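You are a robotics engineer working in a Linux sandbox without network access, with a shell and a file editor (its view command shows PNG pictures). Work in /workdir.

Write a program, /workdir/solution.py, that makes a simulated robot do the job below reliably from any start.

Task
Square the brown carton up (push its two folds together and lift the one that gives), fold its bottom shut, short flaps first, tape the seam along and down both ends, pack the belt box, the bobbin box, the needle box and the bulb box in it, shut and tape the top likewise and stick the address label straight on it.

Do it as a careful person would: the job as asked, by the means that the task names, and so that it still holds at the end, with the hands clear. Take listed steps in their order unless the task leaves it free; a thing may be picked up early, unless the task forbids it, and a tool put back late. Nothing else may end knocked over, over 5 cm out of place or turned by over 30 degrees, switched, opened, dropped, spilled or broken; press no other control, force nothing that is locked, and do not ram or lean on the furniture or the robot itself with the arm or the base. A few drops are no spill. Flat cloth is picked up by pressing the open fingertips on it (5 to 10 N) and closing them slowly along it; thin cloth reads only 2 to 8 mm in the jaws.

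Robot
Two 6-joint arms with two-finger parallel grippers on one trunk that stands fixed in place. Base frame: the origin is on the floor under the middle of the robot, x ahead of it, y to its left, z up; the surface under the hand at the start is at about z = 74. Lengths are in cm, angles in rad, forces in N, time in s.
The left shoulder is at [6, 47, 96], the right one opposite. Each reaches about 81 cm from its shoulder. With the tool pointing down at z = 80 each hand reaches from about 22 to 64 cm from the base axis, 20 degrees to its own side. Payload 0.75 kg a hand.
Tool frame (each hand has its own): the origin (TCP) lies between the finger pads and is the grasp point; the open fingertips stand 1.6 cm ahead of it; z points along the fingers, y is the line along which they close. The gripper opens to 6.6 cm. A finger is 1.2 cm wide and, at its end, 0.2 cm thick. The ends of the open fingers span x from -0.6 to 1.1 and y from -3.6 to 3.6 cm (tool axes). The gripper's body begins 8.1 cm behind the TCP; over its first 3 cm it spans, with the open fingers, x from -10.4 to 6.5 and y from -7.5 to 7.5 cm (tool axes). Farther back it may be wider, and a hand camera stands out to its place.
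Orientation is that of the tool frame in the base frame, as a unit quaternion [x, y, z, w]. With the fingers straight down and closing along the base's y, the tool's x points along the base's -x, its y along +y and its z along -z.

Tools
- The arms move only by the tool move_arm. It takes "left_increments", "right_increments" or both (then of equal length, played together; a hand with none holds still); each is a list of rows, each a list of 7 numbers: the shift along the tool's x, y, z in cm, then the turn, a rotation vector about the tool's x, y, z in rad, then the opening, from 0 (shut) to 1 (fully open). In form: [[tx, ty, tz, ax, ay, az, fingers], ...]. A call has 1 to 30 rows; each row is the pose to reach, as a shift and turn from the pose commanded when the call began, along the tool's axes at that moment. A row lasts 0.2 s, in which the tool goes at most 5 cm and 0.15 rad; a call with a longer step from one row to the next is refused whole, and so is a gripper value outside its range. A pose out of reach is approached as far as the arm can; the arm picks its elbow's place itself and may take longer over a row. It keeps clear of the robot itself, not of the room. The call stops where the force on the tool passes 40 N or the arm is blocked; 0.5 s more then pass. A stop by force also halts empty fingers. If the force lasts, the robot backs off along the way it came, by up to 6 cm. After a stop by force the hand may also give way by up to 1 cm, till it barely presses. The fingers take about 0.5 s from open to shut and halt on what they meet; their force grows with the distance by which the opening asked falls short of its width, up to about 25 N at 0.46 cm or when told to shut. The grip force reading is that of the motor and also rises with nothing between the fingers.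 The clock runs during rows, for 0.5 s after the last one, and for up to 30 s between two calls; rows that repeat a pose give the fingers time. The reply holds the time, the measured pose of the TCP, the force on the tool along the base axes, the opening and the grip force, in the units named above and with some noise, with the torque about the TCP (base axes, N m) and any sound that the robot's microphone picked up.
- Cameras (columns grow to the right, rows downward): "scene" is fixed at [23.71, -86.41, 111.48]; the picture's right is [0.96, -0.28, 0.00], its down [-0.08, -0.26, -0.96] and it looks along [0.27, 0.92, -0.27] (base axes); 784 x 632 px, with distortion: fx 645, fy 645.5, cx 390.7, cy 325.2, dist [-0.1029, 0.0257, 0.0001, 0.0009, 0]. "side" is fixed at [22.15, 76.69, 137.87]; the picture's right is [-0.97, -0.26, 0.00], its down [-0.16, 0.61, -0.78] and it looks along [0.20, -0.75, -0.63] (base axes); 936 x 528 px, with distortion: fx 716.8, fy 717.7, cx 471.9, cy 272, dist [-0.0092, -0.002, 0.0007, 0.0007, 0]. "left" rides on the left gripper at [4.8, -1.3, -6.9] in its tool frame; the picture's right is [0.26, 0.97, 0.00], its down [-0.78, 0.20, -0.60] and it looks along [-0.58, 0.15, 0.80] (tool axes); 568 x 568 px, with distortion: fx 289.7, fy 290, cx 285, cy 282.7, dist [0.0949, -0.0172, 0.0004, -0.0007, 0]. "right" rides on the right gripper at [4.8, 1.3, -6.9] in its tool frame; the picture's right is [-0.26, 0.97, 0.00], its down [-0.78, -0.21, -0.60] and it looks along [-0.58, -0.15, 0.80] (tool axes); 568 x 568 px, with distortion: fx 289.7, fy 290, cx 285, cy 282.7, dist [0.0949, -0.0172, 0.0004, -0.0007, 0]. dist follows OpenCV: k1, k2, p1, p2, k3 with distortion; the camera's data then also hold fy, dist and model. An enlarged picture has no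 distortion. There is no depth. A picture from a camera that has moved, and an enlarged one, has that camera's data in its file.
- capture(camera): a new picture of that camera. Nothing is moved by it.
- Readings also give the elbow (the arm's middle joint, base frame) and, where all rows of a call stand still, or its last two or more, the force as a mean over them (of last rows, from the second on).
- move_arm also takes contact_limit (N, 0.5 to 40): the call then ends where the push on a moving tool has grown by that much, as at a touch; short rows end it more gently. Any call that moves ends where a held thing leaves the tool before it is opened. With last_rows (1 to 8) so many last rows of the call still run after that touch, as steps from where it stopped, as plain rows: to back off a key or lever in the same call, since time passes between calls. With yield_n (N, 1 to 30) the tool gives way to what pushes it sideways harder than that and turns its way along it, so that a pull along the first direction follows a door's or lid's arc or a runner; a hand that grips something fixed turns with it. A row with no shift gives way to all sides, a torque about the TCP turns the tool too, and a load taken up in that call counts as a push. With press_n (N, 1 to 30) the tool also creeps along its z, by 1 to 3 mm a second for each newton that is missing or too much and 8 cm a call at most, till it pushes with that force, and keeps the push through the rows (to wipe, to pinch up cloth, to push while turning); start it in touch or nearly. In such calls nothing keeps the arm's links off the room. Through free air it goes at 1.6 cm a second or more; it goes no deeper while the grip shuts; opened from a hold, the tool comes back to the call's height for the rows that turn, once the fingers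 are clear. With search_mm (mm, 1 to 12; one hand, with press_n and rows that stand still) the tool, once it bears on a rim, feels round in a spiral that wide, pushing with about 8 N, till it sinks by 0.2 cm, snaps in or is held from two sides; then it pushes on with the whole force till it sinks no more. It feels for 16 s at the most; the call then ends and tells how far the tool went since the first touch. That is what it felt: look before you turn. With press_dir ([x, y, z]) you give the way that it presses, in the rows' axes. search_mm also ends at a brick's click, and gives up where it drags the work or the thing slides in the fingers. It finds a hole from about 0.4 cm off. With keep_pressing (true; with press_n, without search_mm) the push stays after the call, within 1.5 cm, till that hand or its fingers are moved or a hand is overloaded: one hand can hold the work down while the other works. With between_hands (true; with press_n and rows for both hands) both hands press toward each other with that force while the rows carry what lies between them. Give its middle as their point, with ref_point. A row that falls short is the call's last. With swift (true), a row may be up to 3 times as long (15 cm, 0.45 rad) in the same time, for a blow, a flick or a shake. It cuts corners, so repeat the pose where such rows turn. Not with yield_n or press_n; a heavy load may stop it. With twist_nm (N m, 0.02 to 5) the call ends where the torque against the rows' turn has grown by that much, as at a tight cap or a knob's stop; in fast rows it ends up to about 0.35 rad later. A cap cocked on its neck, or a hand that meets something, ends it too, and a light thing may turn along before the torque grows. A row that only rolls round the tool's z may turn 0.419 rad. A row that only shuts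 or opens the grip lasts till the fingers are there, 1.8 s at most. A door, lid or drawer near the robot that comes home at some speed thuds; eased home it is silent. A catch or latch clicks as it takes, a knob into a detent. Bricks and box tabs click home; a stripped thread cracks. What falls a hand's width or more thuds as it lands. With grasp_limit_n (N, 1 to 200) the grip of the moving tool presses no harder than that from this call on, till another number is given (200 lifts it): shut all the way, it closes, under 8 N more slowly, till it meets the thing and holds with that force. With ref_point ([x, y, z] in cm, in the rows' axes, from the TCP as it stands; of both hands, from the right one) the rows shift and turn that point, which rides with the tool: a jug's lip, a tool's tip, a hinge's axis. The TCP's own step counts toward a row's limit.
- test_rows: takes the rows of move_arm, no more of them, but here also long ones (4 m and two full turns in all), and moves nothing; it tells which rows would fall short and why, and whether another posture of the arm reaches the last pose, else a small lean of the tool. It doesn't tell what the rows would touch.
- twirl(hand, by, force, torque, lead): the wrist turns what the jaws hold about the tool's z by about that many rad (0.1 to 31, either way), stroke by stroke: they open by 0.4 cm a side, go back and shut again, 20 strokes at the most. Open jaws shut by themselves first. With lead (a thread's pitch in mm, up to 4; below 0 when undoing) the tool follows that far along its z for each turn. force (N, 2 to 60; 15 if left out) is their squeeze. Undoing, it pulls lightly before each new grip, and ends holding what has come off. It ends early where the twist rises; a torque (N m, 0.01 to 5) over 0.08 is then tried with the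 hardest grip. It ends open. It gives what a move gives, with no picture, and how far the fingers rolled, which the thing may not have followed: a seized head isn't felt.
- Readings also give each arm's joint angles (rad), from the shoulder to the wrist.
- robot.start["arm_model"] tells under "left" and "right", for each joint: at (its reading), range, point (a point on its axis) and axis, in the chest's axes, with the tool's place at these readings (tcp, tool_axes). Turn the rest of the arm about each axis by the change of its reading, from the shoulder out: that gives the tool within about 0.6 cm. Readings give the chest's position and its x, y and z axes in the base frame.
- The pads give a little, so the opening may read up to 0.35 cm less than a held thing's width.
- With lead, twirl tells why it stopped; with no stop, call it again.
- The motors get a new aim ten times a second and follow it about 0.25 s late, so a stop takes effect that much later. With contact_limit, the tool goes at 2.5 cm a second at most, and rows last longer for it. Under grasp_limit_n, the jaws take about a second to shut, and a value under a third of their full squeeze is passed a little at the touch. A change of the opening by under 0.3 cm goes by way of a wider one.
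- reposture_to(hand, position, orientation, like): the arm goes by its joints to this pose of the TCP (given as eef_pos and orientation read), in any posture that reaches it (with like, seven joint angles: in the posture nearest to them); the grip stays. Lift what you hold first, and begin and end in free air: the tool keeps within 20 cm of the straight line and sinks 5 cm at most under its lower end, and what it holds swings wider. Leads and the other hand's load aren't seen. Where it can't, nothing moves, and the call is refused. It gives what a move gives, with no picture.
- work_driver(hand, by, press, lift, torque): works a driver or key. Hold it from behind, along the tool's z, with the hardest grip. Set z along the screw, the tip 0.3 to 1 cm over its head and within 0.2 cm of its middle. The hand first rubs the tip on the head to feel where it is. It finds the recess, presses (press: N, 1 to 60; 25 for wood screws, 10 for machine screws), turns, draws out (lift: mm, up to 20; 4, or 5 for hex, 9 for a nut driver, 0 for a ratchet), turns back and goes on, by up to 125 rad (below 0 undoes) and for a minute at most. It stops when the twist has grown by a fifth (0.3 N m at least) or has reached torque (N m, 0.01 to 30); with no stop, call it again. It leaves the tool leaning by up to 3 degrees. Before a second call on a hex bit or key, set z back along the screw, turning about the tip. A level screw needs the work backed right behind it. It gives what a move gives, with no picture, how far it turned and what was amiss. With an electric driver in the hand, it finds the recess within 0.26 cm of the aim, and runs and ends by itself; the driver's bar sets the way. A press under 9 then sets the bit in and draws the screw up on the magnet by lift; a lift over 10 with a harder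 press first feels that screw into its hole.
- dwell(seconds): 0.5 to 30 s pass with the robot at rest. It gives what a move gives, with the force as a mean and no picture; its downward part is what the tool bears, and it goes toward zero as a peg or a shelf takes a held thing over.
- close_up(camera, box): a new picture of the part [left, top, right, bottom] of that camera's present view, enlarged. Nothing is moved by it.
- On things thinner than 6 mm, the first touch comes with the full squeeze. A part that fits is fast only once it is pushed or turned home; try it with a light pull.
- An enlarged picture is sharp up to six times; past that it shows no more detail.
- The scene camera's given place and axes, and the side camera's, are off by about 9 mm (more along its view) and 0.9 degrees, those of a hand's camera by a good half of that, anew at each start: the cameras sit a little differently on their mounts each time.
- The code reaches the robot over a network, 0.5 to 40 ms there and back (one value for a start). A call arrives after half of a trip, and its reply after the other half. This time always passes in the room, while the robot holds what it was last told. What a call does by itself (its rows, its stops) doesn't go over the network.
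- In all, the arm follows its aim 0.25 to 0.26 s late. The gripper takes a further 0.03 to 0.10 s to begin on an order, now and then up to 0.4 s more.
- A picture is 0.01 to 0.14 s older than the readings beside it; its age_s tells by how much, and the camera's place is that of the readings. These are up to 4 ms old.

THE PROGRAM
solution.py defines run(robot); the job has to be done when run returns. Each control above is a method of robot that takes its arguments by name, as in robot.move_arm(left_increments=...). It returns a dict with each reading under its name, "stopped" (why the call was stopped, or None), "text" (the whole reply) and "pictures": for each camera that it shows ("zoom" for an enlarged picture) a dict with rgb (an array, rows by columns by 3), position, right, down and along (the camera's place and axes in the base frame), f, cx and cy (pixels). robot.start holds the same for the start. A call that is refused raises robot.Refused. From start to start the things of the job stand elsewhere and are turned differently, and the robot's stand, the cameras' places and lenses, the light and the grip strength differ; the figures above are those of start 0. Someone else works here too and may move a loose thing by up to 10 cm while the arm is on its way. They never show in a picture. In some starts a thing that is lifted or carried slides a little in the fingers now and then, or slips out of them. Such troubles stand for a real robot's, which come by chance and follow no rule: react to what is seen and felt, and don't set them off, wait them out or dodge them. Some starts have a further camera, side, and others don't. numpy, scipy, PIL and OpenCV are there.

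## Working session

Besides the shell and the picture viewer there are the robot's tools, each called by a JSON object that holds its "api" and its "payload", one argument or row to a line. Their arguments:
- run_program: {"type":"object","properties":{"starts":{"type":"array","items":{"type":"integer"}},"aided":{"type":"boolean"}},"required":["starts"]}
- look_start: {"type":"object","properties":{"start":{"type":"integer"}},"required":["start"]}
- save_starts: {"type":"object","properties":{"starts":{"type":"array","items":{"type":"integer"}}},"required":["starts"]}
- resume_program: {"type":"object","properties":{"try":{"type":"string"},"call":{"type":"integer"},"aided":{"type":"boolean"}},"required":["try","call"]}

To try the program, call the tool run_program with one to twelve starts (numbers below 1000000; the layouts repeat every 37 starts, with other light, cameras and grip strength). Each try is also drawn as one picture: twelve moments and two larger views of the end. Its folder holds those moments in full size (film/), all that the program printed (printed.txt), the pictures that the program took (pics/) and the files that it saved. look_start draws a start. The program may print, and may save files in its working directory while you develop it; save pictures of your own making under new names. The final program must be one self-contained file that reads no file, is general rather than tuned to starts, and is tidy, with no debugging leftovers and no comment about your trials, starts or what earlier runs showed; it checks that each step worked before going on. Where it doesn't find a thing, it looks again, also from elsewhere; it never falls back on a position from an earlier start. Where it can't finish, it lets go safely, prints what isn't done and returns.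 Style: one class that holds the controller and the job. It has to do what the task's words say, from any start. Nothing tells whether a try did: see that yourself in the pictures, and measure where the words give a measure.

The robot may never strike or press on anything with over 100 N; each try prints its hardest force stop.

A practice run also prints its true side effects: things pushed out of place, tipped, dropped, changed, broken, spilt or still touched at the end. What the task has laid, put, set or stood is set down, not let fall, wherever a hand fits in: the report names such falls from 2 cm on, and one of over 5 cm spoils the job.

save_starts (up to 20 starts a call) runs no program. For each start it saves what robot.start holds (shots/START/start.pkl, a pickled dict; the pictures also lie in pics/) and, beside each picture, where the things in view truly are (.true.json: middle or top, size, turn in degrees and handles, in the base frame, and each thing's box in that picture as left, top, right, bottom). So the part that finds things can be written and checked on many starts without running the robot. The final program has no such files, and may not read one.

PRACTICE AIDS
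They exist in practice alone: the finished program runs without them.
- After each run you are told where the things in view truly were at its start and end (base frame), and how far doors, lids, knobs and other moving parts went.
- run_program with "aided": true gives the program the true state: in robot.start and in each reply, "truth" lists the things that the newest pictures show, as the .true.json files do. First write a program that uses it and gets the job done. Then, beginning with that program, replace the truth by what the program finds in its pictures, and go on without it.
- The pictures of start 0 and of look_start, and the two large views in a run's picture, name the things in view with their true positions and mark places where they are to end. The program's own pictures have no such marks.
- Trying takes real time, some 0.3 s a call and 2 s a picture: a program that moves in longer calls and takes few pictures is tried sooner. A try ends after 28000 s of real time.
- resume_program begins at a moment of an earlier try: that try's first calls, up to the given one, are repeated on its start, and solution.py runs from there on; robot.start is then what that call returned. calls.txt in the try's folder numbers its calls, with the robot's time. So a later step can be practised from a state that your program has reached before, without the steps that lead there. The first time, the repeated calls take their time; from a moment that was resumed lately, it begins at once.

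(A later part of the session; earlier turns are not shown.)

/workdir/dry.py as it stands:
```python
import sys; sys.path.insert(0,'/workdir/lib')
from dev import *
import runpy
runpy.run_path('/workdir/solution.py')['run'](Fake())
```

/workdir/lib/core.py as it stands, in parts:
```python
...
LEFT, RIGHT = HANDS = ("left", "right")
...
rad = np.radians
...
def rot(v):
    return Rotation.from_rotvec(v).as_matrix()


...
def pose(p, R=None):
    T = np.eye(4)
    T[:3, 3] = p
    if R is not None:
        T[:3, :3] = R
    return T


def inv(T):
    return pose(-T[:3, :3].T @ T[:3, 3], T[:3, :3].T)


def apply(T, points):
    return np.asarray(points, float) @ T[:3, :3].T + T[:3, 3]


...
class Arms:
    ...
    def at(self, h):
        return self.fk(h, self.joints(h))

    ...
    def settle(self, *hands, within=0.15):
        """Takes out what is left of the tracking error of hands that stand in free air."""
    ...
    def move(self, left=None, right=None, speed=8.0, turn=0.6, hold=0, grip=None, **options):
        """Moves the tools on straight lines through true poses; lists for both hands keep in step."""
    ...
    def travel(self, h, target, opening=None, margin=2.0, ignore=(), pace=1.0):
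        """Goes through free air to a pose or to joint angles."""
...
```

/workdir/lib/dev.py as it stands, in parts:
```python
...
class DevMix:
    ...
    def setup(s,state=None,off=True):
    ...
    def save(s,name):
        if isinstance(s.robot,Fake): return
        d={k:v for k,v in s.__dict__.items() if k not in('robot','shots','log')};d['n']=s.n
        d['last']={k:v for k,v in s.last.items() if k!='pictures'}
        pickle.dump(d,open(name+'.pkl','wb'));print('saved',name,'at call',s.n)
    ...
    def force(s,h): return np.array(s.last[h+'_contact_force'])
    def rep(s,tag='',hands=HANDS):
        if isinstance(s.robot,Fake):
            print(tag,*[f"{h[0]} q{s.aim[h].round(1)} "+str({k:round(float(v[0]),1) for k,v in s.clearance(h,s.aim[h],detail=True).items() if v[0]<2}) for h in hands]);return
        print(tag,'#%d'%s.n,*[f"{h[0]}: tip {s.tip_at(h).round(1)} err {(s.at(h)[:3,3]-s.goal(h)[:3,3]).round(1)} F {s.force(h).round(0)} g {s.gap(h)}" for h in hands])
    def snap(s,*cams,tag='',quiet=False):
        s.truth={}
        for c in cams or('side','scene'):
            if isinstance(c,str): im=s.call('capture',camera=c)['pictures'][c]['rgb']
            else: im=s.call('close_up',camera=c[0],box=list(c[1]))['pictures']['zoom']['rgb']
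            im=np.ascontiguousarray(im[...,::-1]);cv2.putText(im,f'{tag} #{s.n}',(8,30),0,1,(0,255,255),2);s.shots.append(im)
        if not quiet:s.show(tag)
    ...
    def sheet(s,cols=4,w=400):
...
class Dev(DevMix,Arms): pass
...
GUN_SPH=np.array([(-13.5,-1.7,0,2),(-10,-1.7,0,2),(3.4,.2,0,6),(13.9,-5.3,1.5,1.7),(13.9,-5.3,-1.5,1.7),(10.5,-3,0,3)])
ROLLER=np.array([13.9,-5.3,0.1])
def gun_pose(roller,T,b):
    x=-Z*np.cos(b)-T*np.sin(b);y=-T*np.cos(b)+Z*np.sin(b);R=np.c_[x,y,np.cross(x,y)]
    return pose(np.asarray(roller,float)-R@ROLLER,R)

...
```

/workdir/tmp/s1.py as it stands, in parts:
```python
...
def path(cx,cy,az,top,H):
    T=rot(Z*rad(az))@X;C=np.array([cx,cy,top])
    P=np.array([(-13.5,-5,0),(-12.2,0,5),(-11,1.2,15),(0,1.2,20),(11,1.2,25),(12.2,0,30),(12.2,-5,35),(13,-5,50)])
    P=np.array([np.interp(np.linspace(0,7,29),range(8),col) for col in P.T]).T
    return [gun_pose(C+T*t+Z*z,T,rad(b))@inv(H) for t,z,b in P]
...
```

{"api": "resume_program", "payload": {
  "try": "047_start0",
  "call": 105,
  "aided": true
}}

```text
start 0: the program ran to its end; ended at 224 s after 12 calls; force stops 0; side effects: pk carton back bottom is still touched; pk carton front bottom is still touched; pk gun is still touched; picture: runs/048_start0/film.png
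truly, at the start (base frame, cm): brown carton middle [46.5, 1.4, 74.2], turned -87.0 degrees; belt box middle [52.2, 27.6, 75.9], turned -84.0 degrees; brown carton inside top [42.0, 1.1, 81.8], turned -87.0 degrees; bobbin box middle [43.8, 26.5, 75.8], turned -89.0 degrees; needle box middle [33.5, 30.6, 75.6], turned 2.0 degrees; bulb box middle [34.1, 22.1, 76.1], turned 7.0 degrees; address label middle [67.2, -27.2, 81.5], turned -101.0 degrees; brown carton back bottom flap middle [38.5, -14.1, 75.1], turned to 0.0 degrees (shut 90.0, open 0.0); brown carton right bottom flap middle [39.0, -17.6, 74.4], turned to -0.0 degrees (shut 90.0, open 0.0); brown carton back wall middle [47.3, -13.6, 75.1], turned to 178.0 degrees (shut 90.0, open 0.0); brown carton front bottom flap middle [37.6, 0.9, 74.2], turned to 0.0 degrees (shut 90.0, open 0.0); brown carton right wall middle [47.5, -17.1, 74.4], turned to 2.0 degrees (shut 90.0, open 0.0); brown carton left bottom flap middle [37.8, 4.4, 74.8], turned to 0.0 degrees (shut 90.0, open 0.0); order tray middle [42.3, 26.9, 74.6], turned -86.0 degrees; brown carton left wall middle [46.3, 4.9, 74.8], turned to 2.0 degrees (shut 90.0, open 0.0); brown carton back top flap middle [56.2, -13.1, 75.1], turned to 0.0 degrees (shut 90.0, open 0.0)
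truly, at the end (base frame, cm): brown carton middle [37.4, -14.0, 86.6], turned -34.0 degrees; belt box middle [52.2, 27.6, 75.9], turned -84.0 degrees; brown carton inside top [41.6, -7.6, 91.1], turned -34.0 degrees; bobbin box middle [43.8, 26.5, 75.8], turned -89.0 degrees; needle box middle [33.5, 30.6, 75.6], turned 2.0 degrees; bulb box middle [34.1, 22.1, 76.1], turned 7.0 degrees; address label middle [67.2, -27.2, 81.5], turned -101.0 degrees; brown carton back bottom flap middle [44.2, -4.7, 91.7], turned to 90.3 degrees (shut 90.0, open 0.0); brown carton front bottom flap middle [39.5, -10.9, 91.7], turned to 89.9 degrees (shut 90.0, open 0.0); brown carton left bottom flap middle [35.6, -3.8, 91.0], turned to 93.8 degrees (shut 90.0, open 0.0); red tape gun middle [42.1, -38.8, 93.7], turned -13.0 degrees; brown carton back wall middle [46.4, -1.5, 86.6], turned to 92.3 degrees (shut 90.0, open 0.0); brown carton right bottom flap middle [48.1, -11.7, 91.3], turned to 90.2 degrees (shut 90.0, open 0.0); brown carton left wall middle [32.6, -1.6, 86.6], turned to 87.6 degrees (shut 90.0, open 0.0); brown carton right wall middle [51.2, -13.9, 86.6], turned to 87.6 degrees (shut 90.0, open 0.0); brown carton back top flap middle [46.4, -1.4, 77.8], turned to -1.7 degrees (shut 90.0, open 0.0)
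truly, parts that move: brown carton back bottom flap turns from 90 (shut) to 0 (open) degrees: 0 at the start, -0.7 to 90.3 on the way, 90.3 at the end; brown carton right bottom flap turns from 90 (shut) to 0 (open) degrees: -0 at the start, -0 to 147.4 on the way, 90.2 at the end; brown carton back wall turns from 90 (shut) to 0 (open) degrees: 178 at the start, 92.1 to 178 on the way, 92.3 at the end; brown carton front bottom flap turns from 90 (shut) to 0 (open) degrees: 0 at the start, 0 to 90.3 on the way, 89.9 at the end; brown carton right wall turns from 90 (shut) to 0 (open) degrees: 2 at the start, 2 to 87.9 on the way, 87.6 at the end; brown carton left bottom flap turns from 90 (shut) to 0 (open) degrees: 0 at the start, 0 to 154.5 on the way, 93.8 at the end; brown carton left wall turns from 90 (shut) to 0 (open) degrees: 2 at the start, 2 to 87.9 on the way, 87.6 at the end; brown carton back top flap turns from 90 (shut) to 0 (open) degrees: 0 at the start, -1.9 to 1 on the way, -1.7 at the end
down #108 r: tip [ 35.8 -39.3  74.6] err [-0.2  0.2 -0. ] F [-4.  0.  4.] g 5.28
shut #109 r: tip [ 35.9 -39.3  74.6] err [-0.2  0.1 -0. ] F [-2.  1.  6.] g 2.2
saved shut at call 109
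   T  carton[37.4, -14.0, 86.6]y-34.0t90 bbf:90.3 btf:-1.6 fbf:89.9 lbf:93.8 lw:87.7 rbf:90.2 rw:87.7 pe gun[42.9, -38.5, 82.2]y-12.0t24
   T  carton[37.4, -14.0, 86.6]y-34.0t90 bbf:90.3 btf:-1.6 fbf:89.9 lbf:93.8 lw:87.7 rbf:90.2 rw:87.7 pe gun[42.0, -38.8, 87.6]y-13.0t46
   T  carton[37.4, -14.0, 86.6]y-34.0t90 bbf:90.3 btf:-1.6 fbf:89.9 lbf:93.8 lw:87.7 rbf:90.2 rw:87.7 pe gun[42.1, -38.8, 93.5]y-13.0t47
   T  carton[37.4, -14.0, 86.6]y-34.0t90 bbf:90.3 btf:-1.7 fbf:89.9 lbf:93.8 lw:87.6 rbf:90.2 rw:87.6 pe gun[42.1, -38.8, 93.7]y-13.0t46
up #117 r: tip [ 35.8 -39.9  96.3] err [-0.3 -0.4 -0.3] F [ 2.  1. -9.] g 2.17
saved gun at call 117
```

View /workdir/tmp/m.png

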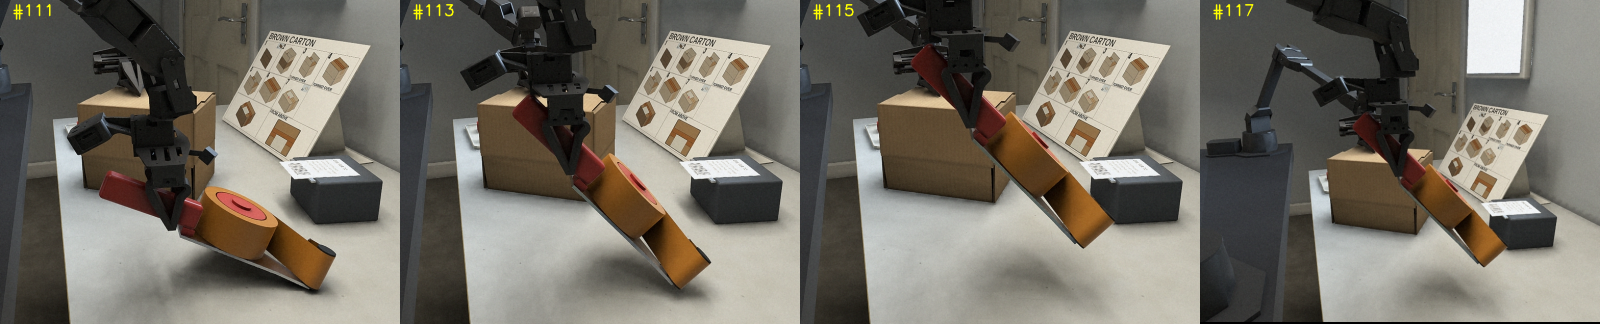

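```bash
cd /workdir
cat > solution.py <<'EOF'
import sys; sys.path.insert(0,'/workdir/lib')
from dev import *
SC=('scene',(220,120,560,440));SD=('side',(350,0,750,300))
def run(robot):
    c=Dev(robot).setup('048_start0/gun')
    try: job(c)
    finally: c.sheet(4,400)
def job(c):
    C,T,L=c.C,c.T,c.L
    c.H=H=inv(c.at(RIGHT))@pose([42.1,-38.8,93.7],rot(Z*rad(-13))@rot(Y*rad(46.3)));print(inv(H))
    c.load[RIGHT]=np.c_[apply(H,GUN_SPH[:,:3]),GUN_SPH[:,3]];c.solids.pop('gun')
    W=lambda t,z,b:gun_pose(C+T*t+Z*z,T,rad(b))@inv(H)
    c.travel(RIGHT,W(-16,-4.5,0),pace=.6,margin=1.5);c.settle(RIGHT);c.rep('air',[RIGHT]);c.snap(SC,tag='air');print(c.truth.get('red tape gun'),gun_pose(C+T*-16+Z*-4.5,T,0)[:3,3]);c.save('air')
    def go(tag,*ps):
        c.move(right=[W(*p) for p in ps],speed=3,hold=1);print(tag,'roller',((apply(c.at(RIGHT)@H,ROLLER)-C)@np.c_[T,L,Z]).round(1),c.force(RIGHT),c.force(LEFT));c.snap(SC,tag=tag)
    go('press',(-11,-4.5,0))
    go('up',(-11,-1,0))
    go('over',(-11.3,.3,5),(-10.5,.8,10),(-6,.8,15));c.save('over');c.snap(SD,'right','left')
    print([n for n in c.truth])
EOF
python dry.py | tail -12
```

```text
[[ 0.66 -0.01  0.75 -7.2 ]
 [-0.01 -1.   -0.01 -2.45]
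 [ 0.75  0.   -0.66 -1.42]
 [ 0.    0.    0.    1.  ]]
air r q[ 0.4  0.5  1.   0.4  1.1 -0.7] {}
None [ 59.51 -19.53 101.3 ]
press roller [-11.    0.   -4.5] [ 2.2  1.2 -9.1] [ 0.3  3.7 11.4]
up roller [-11.   0.  -1.] [ 2.2  1.2 -9.1] [ 0.3  3.7 11.4]
over roller [-6.   0.   0.8] [ 2.2  1.2 -9.1] [ 0.3  3.7 11.4]
[]
```

{"api": "resume_program", "payload": {
  "try": "048_start0",
  "call": 117,
  "aided": true
}}

```text
start 0: the program ran to its end; ended at 242 s after 14 calls; force stops 0; side effects: pk carton back bottom is still touched; pk carton front bottom is still touched; pk gun is still touched; picture: runs/049_start0/film.png
truly, at the start (base frame, cm): brown carton middle [46.5, 1.4, 74.2], turned -87.0 degrees; belt box middle [52.2, 27.6, 75.9], turned -84.0 degrees; brown carton inside top [42.0, 1.1, 81.8], turned -87.0 degrees; bobbin box middle [43.8, 26.5, 75.8], turned -89.0 degrees; needle box middle [33.5, 30.6, 75.6], turned 2.0 degrees; bulb box middle [34.1, 22.1, 76.1], turned 7.0 degrees; address label middle [67.2, -27.2, 81.5], turned -101.0 degrees; brown carton back bottom flap middle [38.5, -14.1, 75.1], turned to 0.0 degrees (shut 90.0, open 0.0); brown carton right bottom flap middle [39.0, -17.6, 74.4], turned to -0.0 degrees (shut 90.0, open 0.0); brown carton back wall middle [47.3, -13.6, 75.1], turned to 178.0 degrees (shut 90.0, open 0.0); brown carton front bottom flap middle [37.6, 0.9, 74.2], turned to 0.0 degrees (shut 90.0, open 0.0); brown carton right wall middle [47.5, -17.1, 74.4], turned to 2.0 degrees (shut 90.0, open 0.0); brown carton left bottom flap middle [37.8, 4.4, 74.8], turned to 0.0 degrees (shut 90.0, open 0.0); order tray middle [42.3, 26.9, 74.6], turned -86.0 degrees; brown carton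 left wall middle [46.3, 4.9, 74.8], turned to 2.0 degrees (shut 90.0, open 0.0); brown carton back top flap middle [56.2, -13.1, 75.1], turned to 0.0 degrees (shut 90.0, open 0.0)
truly, at the end (base frame, cm): brown carton middle [37.4, -14.0, 86.6], turned -33.0 degrees; belt box middle [52.2, 27.6, 75.9], turned -84.0 degrees; brown carton inside top [41.6, -7.7, 91.1], turned -33.0 degrees; bobbin box middle [43.8, 26.5, 75.8], turned -89.0 degrees; needle box middle [33.5, 30.6, 75.6], turned 2.0 degrees; bulb box middle [34.1, 22.1, 76.1], turned 7.0 degrees; address label middle [67.2, -27.2, 81.5], turned -101.0 degrees; brown carton back bottom flap middle [44.2, -4.8, 91.7], turned to 90.3 degrees (shut 90.0, open 0.0); brown carton front bottom flap middle [39.5, -10.9, 91.7], turned to 89.9 degrees (shut 90.0, open 0.0); brown carton left bottom flap middle [35.6, -3.9, 91.0], turned to 93.8 degrees (shut 90.0, open 0.0); red tape gun middle [47.7, -10.7, 108.0], turned -36.0 degrees; brown carton back wall middle [46.3, -1.6, 86.6], turned to 92.4 degrees (shut 90.0, open 0.0); brown carton right bottom flap middle [48.1, -11.8, 91.3], turned to 90.2 degrees (shut 90.0, open 0.0); brown carton left wall middle [32.5, -1.6, 86.6], turned to 87.6 degrees (shut 90.0, open 0.0); brown carton right wall middle [51.2, -14.0, 86.6], turned to 87.6 degrees (shut 90.0, open 0.0); brown carton back top flap middle [46.4, -1.4, 77.8], turned to -1.8 degrees (shut 90.0, open 0.0)
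truly, parts that move: brown carton back bottom flap turns from 90 (shut) to 0 (open) degrees: 0 at the start, 0 to 90.3 on the way, 90.3 at the end; brown carton right bottom flap turns from 90 (shut) to 0 (open) degrees: -0 at the start, -0 to 90.2 on the way, 90.2 at the end; brown carton back wall turns from 90 (shut) to 0 (open) degrees: 178 at the start, 92.3 to 178 on the way, 92.4 at the end; brown carton front bottom flap turns from 90 (shut) to 0 (open) degrees: 0 at the start, 0 to 89.9 on the way, 89.9 at the end; brown carton right wall turns from 90 (shut) to 0 (open) degrees: 2 at the start, 2 to 87.7 on the way, 87.6 at the end; brown carton left bottom flap turns from 90 (shut) to 0 (open) degrees: 0 at the start, 0 to 93.8 on the way, 93.8 at the end; brown carton left wall turns from 90 (shut) to 0 (open) degrees: 2 at the start, 2 to 87.7 on the way, 87.6 at the end; brown carton back top flap turns from 90 (shut) to 0 (open) degrees: 0 at the start, -1.8 to 0 on the way, -1.8 at the end
[[ 0.66 -0.01  0.75 -7.2 ]
 [-0.01 -1.   -0.01 -2.45]
 [ 0.75  0.   -0.66 -1.42]
 [ 0.    0.    0.    1.  ]]
air #121 r: tip [ 58.8 -16.2 106.9] err [-0.  -0.1 -0.4] F [21.  9.  1.] g 2.17
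   T air carton[37.4, -14.0, 86.6]y-34.0t90 bbf:90.3 btf:-1.7 fbf:89.9 lbf:93.8 lw:87.6 rbf:90.2 rw:87.6 pe gun[59.2, -18.3, 101.0]y-156.0t87
{'name': 'red tape gun', 'centre': [59.2, -18.3, 101.0], 'size': [30.7, 12.5, 5.8], 'yaw': -156.0, 'tilt': 87, 'foot_top_z': [85.3, 116.7], 'handles': [[58.2, -17.2, 110.4]]} [ 59.51 -19.53 101.3 ]
saved air at call 122
press roller [-12.9  -0.5  -4.6] [19.2  5.3 -0.5] [ 1.2  3.4 11.7]
   T press carton[37.4, -14.0, 86.6]y-34.0t90 bbf:90.3 btf:-1.7 fbf:89.9 lbf:93.8 lw:87.6 rbf:90.2 rw:87.6 pe gun[56.3, -16.9, 101.4]y-79.0t88
up roller [-12.8  -0.6  -0.4] [-11.4  -9.7 -11. ] [ 0.7  3.3 11.8]
   T up carton[37.4, -14.0, 86.6]y-34.0t90 bbf:90.3 btf:-1.7 fbf:89.9 lbf:93.8 lw:87.6 rbf:90.2 rw:87.6 pe gun[56.1, -16.9, 105.7]y-64.0t88
over roller [-6.   0.2  1.5] [10.5 11.1  3.6] [-0.5  2.  11.3]
   T over carton[37.4, -14.0, 86.6]y-33.0t90 bbf:90.3 btf:-1.8 fbf:89.9 lbf:93.8 lw:87.6 rbf:90.2 rw:87.6 pe gun[47.7, -10.7, 108.0]y-36.0t89
saved over at call 128
   T  carton[37.4, -14.0, 86.6]y-33.0t90 bbf:90.3 btf:-1.8 fbf:89.9 lbf:93.8 lw:87.6 rbf:90.2 rw:87.6 pe gun[47.7, -10.7, 108.0]y-36.0t89
['brown carton', 'belt box', 'brown carton inside', 'bobbin box', 'needle box', 'bulb box', 'address label', 'brown carton back bottom flap', 'brown carton front bottom flap', 'brown carton left bottom flap', 'red tape gun', 'brown carton back wall', 'brown carton right bottom flap', 'brown carton left wall', 'brown carton right wall', 'brown carton back top flap']
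```

View /workdir/tmp/m.png

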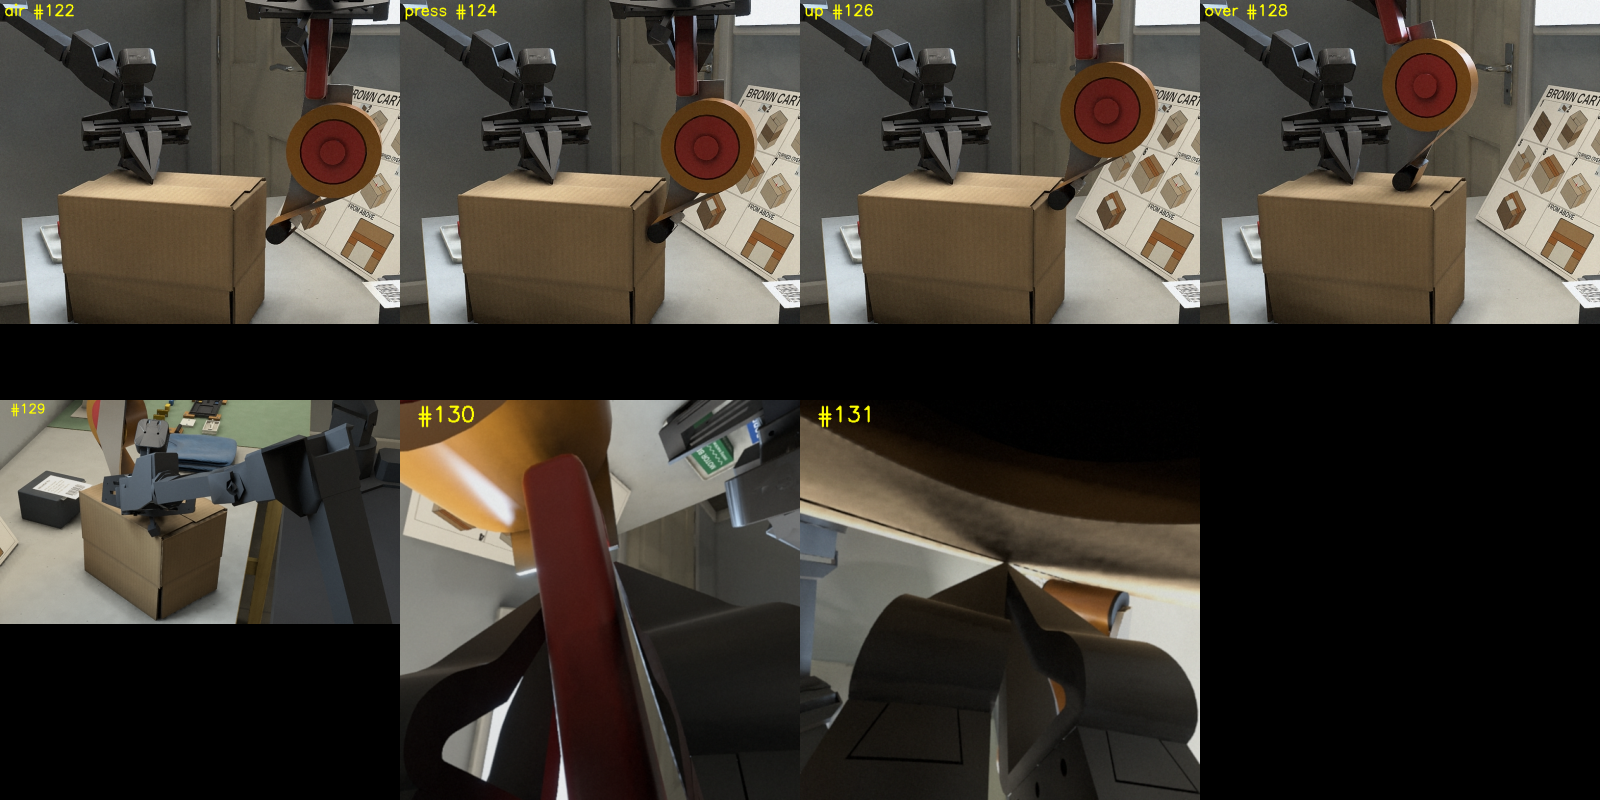

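```bash
cd /workdir; cat > solution.py <<'EOF'
import sys; sys.path.insert(0,'/workdir/lib')
from dev import *
def run(robot):
    c=Dev(robot).setup('049_start0/over')
    try: job(c)
    finally: c.sheet(2,780)
def job(c):
    c.snap(('scene',(370,245,500,350)))
    C,T,L,H=c.C,c.T,c.L,c.H
    W=lambda t,z,b:gun_pose(C+T*t+Z*z,T,rad(b))@inv(H)
    c.move(right=W(-6,4,15));c.snap(('scene',(385,225,460,285)))
EOF
python dry.py
```

```text
(no output)
```

{"api": "resume_program", "payload": {
  "try": "049_start0",
  "call": 128,
  "aided": true
}}

```text
start 0: the program ran to its end; ended at 243 s after 3 calls; force stops 0; side effects: pk carton back bottom is still touched; pk carton front bottom is still touched; pk gun is still touched; picture: runs/050_start0/film.png
truly, at the start (base frame, cm): brown carton middle [46.5, 1.4, 74.2], turned -87.0 degrees; belt box middle [52.2, 27.6, 75.9], turned -84.0 degrees; brown carton inside top [42.0, 1.1, 81.8], turned -87.0 degrees; bobbin box middle [43.8, 26.5, 75.8], turned -89.0 degrees; needle box middle [33.5, 30.6, 75.6], turned 2.0 degrees; bulb box middle [34.1, 22.1, 76.1], turned 7.0 degrees; address label middle [67.2, -27.2, 81.5], turned -101.0 degrees; brown carton back bottom flap middle [38.5, -14.1, 75.1], turned to 0.0 degrees (shut 90.0, open 0.0); brown carton right bottom flap middle [39.0, -17.6, 74.4], turned to -0.0 degrees (shut 90.0, open 0.0); brown carton back wall middle [47.3, -13.6, 75.1], turned to 178.0 degrees (shut 90.0, open 0.0); brown carton front bottom flap middle [37.6, 0.9, 74.2], turned to 0.0 degrees (shut 90.0, open 0.0); brown carton right wall middle [47.5, -17.1, 74.4], turned to 2.0 degrees (shut 90.0, open 0.0); brown carton left bottom flap middle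 [37.8, 4.4, 74.8], turned to 0.0 degrees (shut 90.0, open 0.0); order tray middle [42.3, 26.9, 74.6], turned -86.0 degrees; brown carton left wall middle [46.3, 4.9, 74.8], turned to 2.0 degrees (shut 90.0, open 0.0); brown carton back top flap middle [56.2, -13.1, 75.1], turned to 0.0 degrees (shut 90.0, open 0.0)
truly, at the end (base frame, cm): brown carton middle [37.4, -14.0, 86.6], turned -33.0 degrees; belt box middle [52.2, 27.6, 75.9], turned -84.0 degrees; brown carton inside top [41.6, -7.7, 91.1], turned -33.0 degrees; bobbin box middle [43.8, 26.5, 75.8], turned -89.0 degrees; needle box middle [33.5, 30.6, 75.6], turned 2.0 degrees; bulb box middle [34.1, 22.1, 76.1], turned 7.0 degrees; address label middle [67.2, -27.2, 81.5], turned -101.0 degrees; brown carton back bottom flap middle [44.2, -4.8, 91.7], turned to 90.3 degrees (shut 90.0, open 0.0); brown carton front bottom flap middle [39.5, -10.9, 91.7], turned to 89.8 degrees (shut 90.0, open 0.0); brown carton left bottom flap middle [35.6, -3.9, 91.0], turned to 93.8 degrees (shut 90.0, open 0.0); red tape gun middle [47.3, -10.9, 111.7], turned -42.0 degrees; brown carton back wall middle [46.3, -1.6, 86.6], turned to 92.4 degrees (shut 90.0, open 0.0); brown carton right bottom flap middle [48.1, -11.8, 91.3], turned to 90.2 degrees (shut 90.0, open 0.0); brown carton left wall middle [32.5, -1.6, 86.6], turned to 87.6 degrees (shut 90.0, open 0.0); brown carton right wall middle [51.2, -14.0, 86.6], turned to 87.6 degrees (shut 90.0, open 0.0); brown carton back top flap middle [46.4, -1.4, 77.8], turned to -1.8 degrees (shut 90.0, open 0.0)
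truly, parts that move: brown carton back bottom flap turns from 90 (shut) to 0 (open) degrees: 0 at the start, 0 to 90.3 on the way, 90.3 at the end; brown carton right bottom flap turns from 90 (shut) to 0 (open) degrees: -0 at the start, -0 to 90.2 on the way, 90.2 at the end; brown carton back wall turns from 90 (shut) to 0 (open) degrees: 178 at the start, 92.3 to 178 on the way, 92.4 at the end; brown carton front bottom flap turns from 90 (shut) to 0 (open) degrees: 0 at the start, 0 to 89.9 on the way, 89.8 at the end; brown carton right wall turns from 90 (shut) to 0 (open) degrees: 2 at the start, 2 to 87.6 on the way, 87.6 at the end; brown carton left bottom flap turns from 90 (shut) to 0 (open) degrees: 0 at the start, 0 to 93.8 on the way, 93.8 at the end; brown carton left wall turns from 90 (shut) to 0 (open) degrees: 2 at the start, 2 to 87.6 on the way, 87.6 at the end; brown carton back top flap turns from 90 (shut) to 0 (open) degrees: 0 at the start, -1.8 to 0 on the way, -1.8 at the end
   T  carton[37.4, -14.0, 86.6]y-33.0t90 bbf:90.3 btf:-1.8 fbf:89.8 lbf:93.8 lw:87.6 rbf:90.2 rw:87.6 pe gun[47.4, -10.8, 108.0]y-43.0t87
   T  carton[37.4, -14.0, 86.6]y-33.0t90 bbf:90.3 btf:-1.8 fbf:89.8 lbf:93.8 lw:87.6 rbf:90.2 rw:87.6 pe gun[47.3, -10.9, 111.7]y-42.0t88
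```

View /workdir/tmp/m.png

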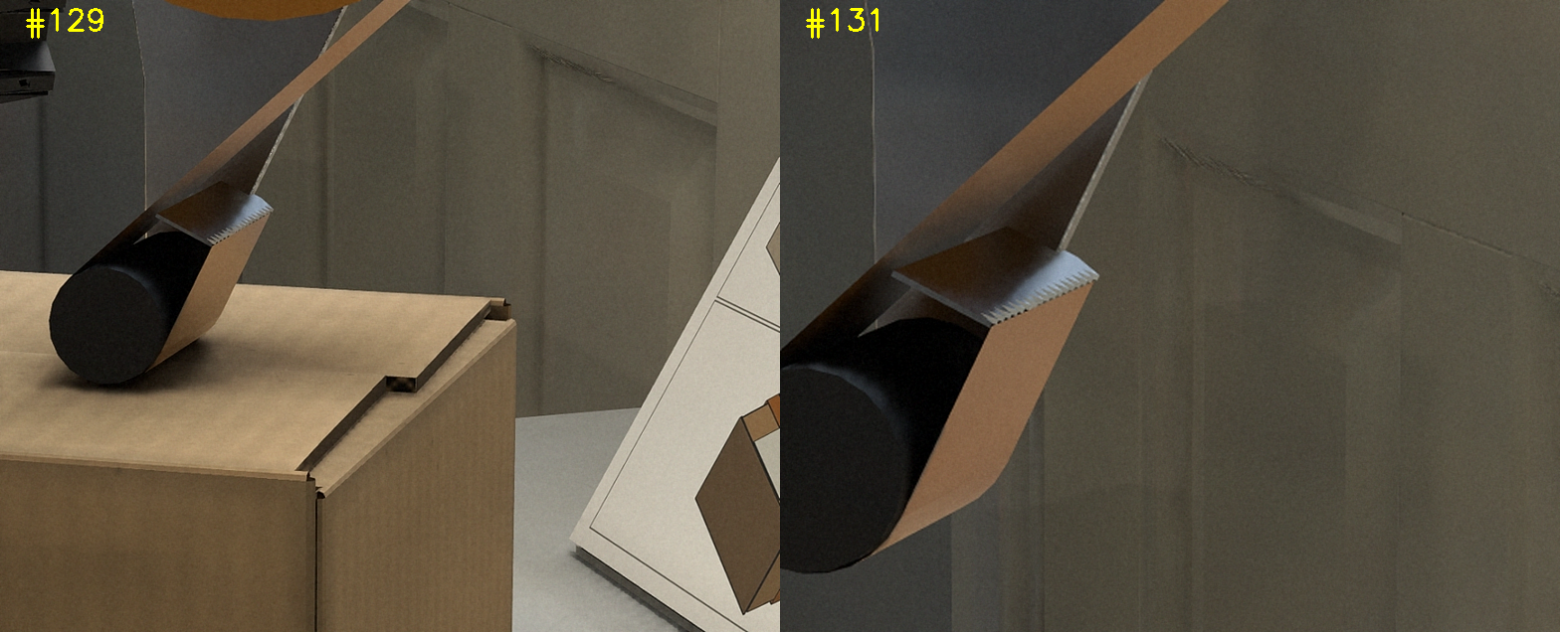

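```bash
cd /workdir
cat > solution.py <<'EOF'
import sys; sys.path.insert(0,'/workdir/lib')
from dev import *
SC=('scene',(370,215,520,335))
def run(robot):
    c=Dev(robot).setup('049_start0/over')
    try: job(c)
    finally: c.sheet(4,400)
def job(c):
    C,T,L,H=c.C,c.T,c.L,c.H
    W=lambda t,z,b:gun_pose(C+T*t+Z*z,T,rad(b))@inv(H)
    def go(tag,*ps,hold=1):
        c.move(right=[W(*p) for p in ps],speed=4,hold=hold)
        if tag: print(tag,'roller',((apply(c.at(RIGHT)@H,ROLLER)-C)@np.c_[T,L,Z]).round(1),c.force(RIGHT))
    go('',(-6,3,15))
    for z,b in((0,15),(-1,15),(.3,-25),(.3,-48)):
        go('',(-8,3,b));go('press',(-8,z,b),hold=8);c.snap(SC,tag=f'{z} {b}',quiet=True);print(c.truth.get('red tape gun',{}).get('centre'),(c.at(RIGHT)@H)[:3,3])
        go('',(-5,z,b),(-5,3,b));c.snap(SC,tag='lift',quiet=True)
EOF
python dry.py | tail -3
```

```text
None [ 49.75 -12.94 106.7 ]
press roller [-8. -0. -1.] [10.5 11.1  3.6]
None [ 49.75 -12.94 105.7 ]Traceback (most recent call last):
  File "/workdir/dry.py", line 4, in <module>
    runpy.run_path('/workdir/solution.py')['run'](Fake())
    ~~~~~~~~~~~~~~~~~~~~~~~~~~~~~~~~~~~~~~~~~~~~~^^^^^^^^
  File "/workdir/solution.py", line 6, in run
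    try: job(c)
         ~~~^^^
  File "/workdir/solution.py", line 16, in job
    go('',(-8,3,b));go('press',(-8,z,b),hold=8);c.snap(SC,tag=f'{z} {b}',quiet=True);print(c.truth.get('red tape gun',{}).get('centre'),(c.at(RIGHT)@H)[:3,3])
    ~~^^^^^^^^^^^^^
  File "/workdir/solution.py", line 12, in go
    c.move(right=[W(*p) for p in ps],speed=4,hold=hold)
    ~~~~~~^^^^^^^^^^^^^^^^^^^^^^^^^^^^^^^^^^^^^^^^^^^^^
  File "/workdir/lib/core.py", line 339, in move
    raise Stuck("a hand cannot follow its way")
core.Stuck: a hand cannot follow its way
```

```bash
cd /workdir; ls; cat solution.py; wc -l lib/*
```

```text
an1.py
an2.py
an3.py
an4.py
an5.py
camerr.py
dry.py
layouts.py
lib
mont.py
pics
runs
shots
solution.py
start0
summ.py
tmp
import sys; sys.path.insert(0,'/workdir/lib')
from dev import *
SC=('scene',(370,215,520,335))
def run(robot):
    c=Dev(robot).setup('049_start0/over')
    try: job(c)
    finally: c.sheet(4,400)
def job(c):
    C,T,L,H=c.C,c.T,c.L,c.H
    W=lambda t,z,b:gun_pose(C+T*t+Z*z,T,rad(b))@inv(H)
    def go(tag,*ps,hold=1):
        c.move(right=[W(*p) for p in ps],speed=4,hold=hold)
        if tag: print(tag,'roller',((apply(c.at(RIGHT)@H,ROLLER)-C)@np.c_[T,L,Z]).round(1),c.force(RIGHT))
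    go('',(-6,3,15))
    for z,b in((0,15),(-1,15),(.3,-25),(.3,-48)):
        go('',(-8,3,b));go('press',(-8,z,b),hold=8);c.snap(SC,tag=f'{z} {b}',quiet=True);print(c.truth.get('red tape gun',{}).get('centre'),(c.at(RIGHT)@H)[:3,3])
        go('',(-5,z,b),(-5,3,b));c.snap(SC,tag='lift',quiet=True)
      0 lib/__pycache__
     43 lib/base.py
    379 lib/core.py
     90 lib/ctl.py
    105 lib/dev.py
     26 lib/vis.py
    643 totalwc: lib/__pycache__: Is a directory
```

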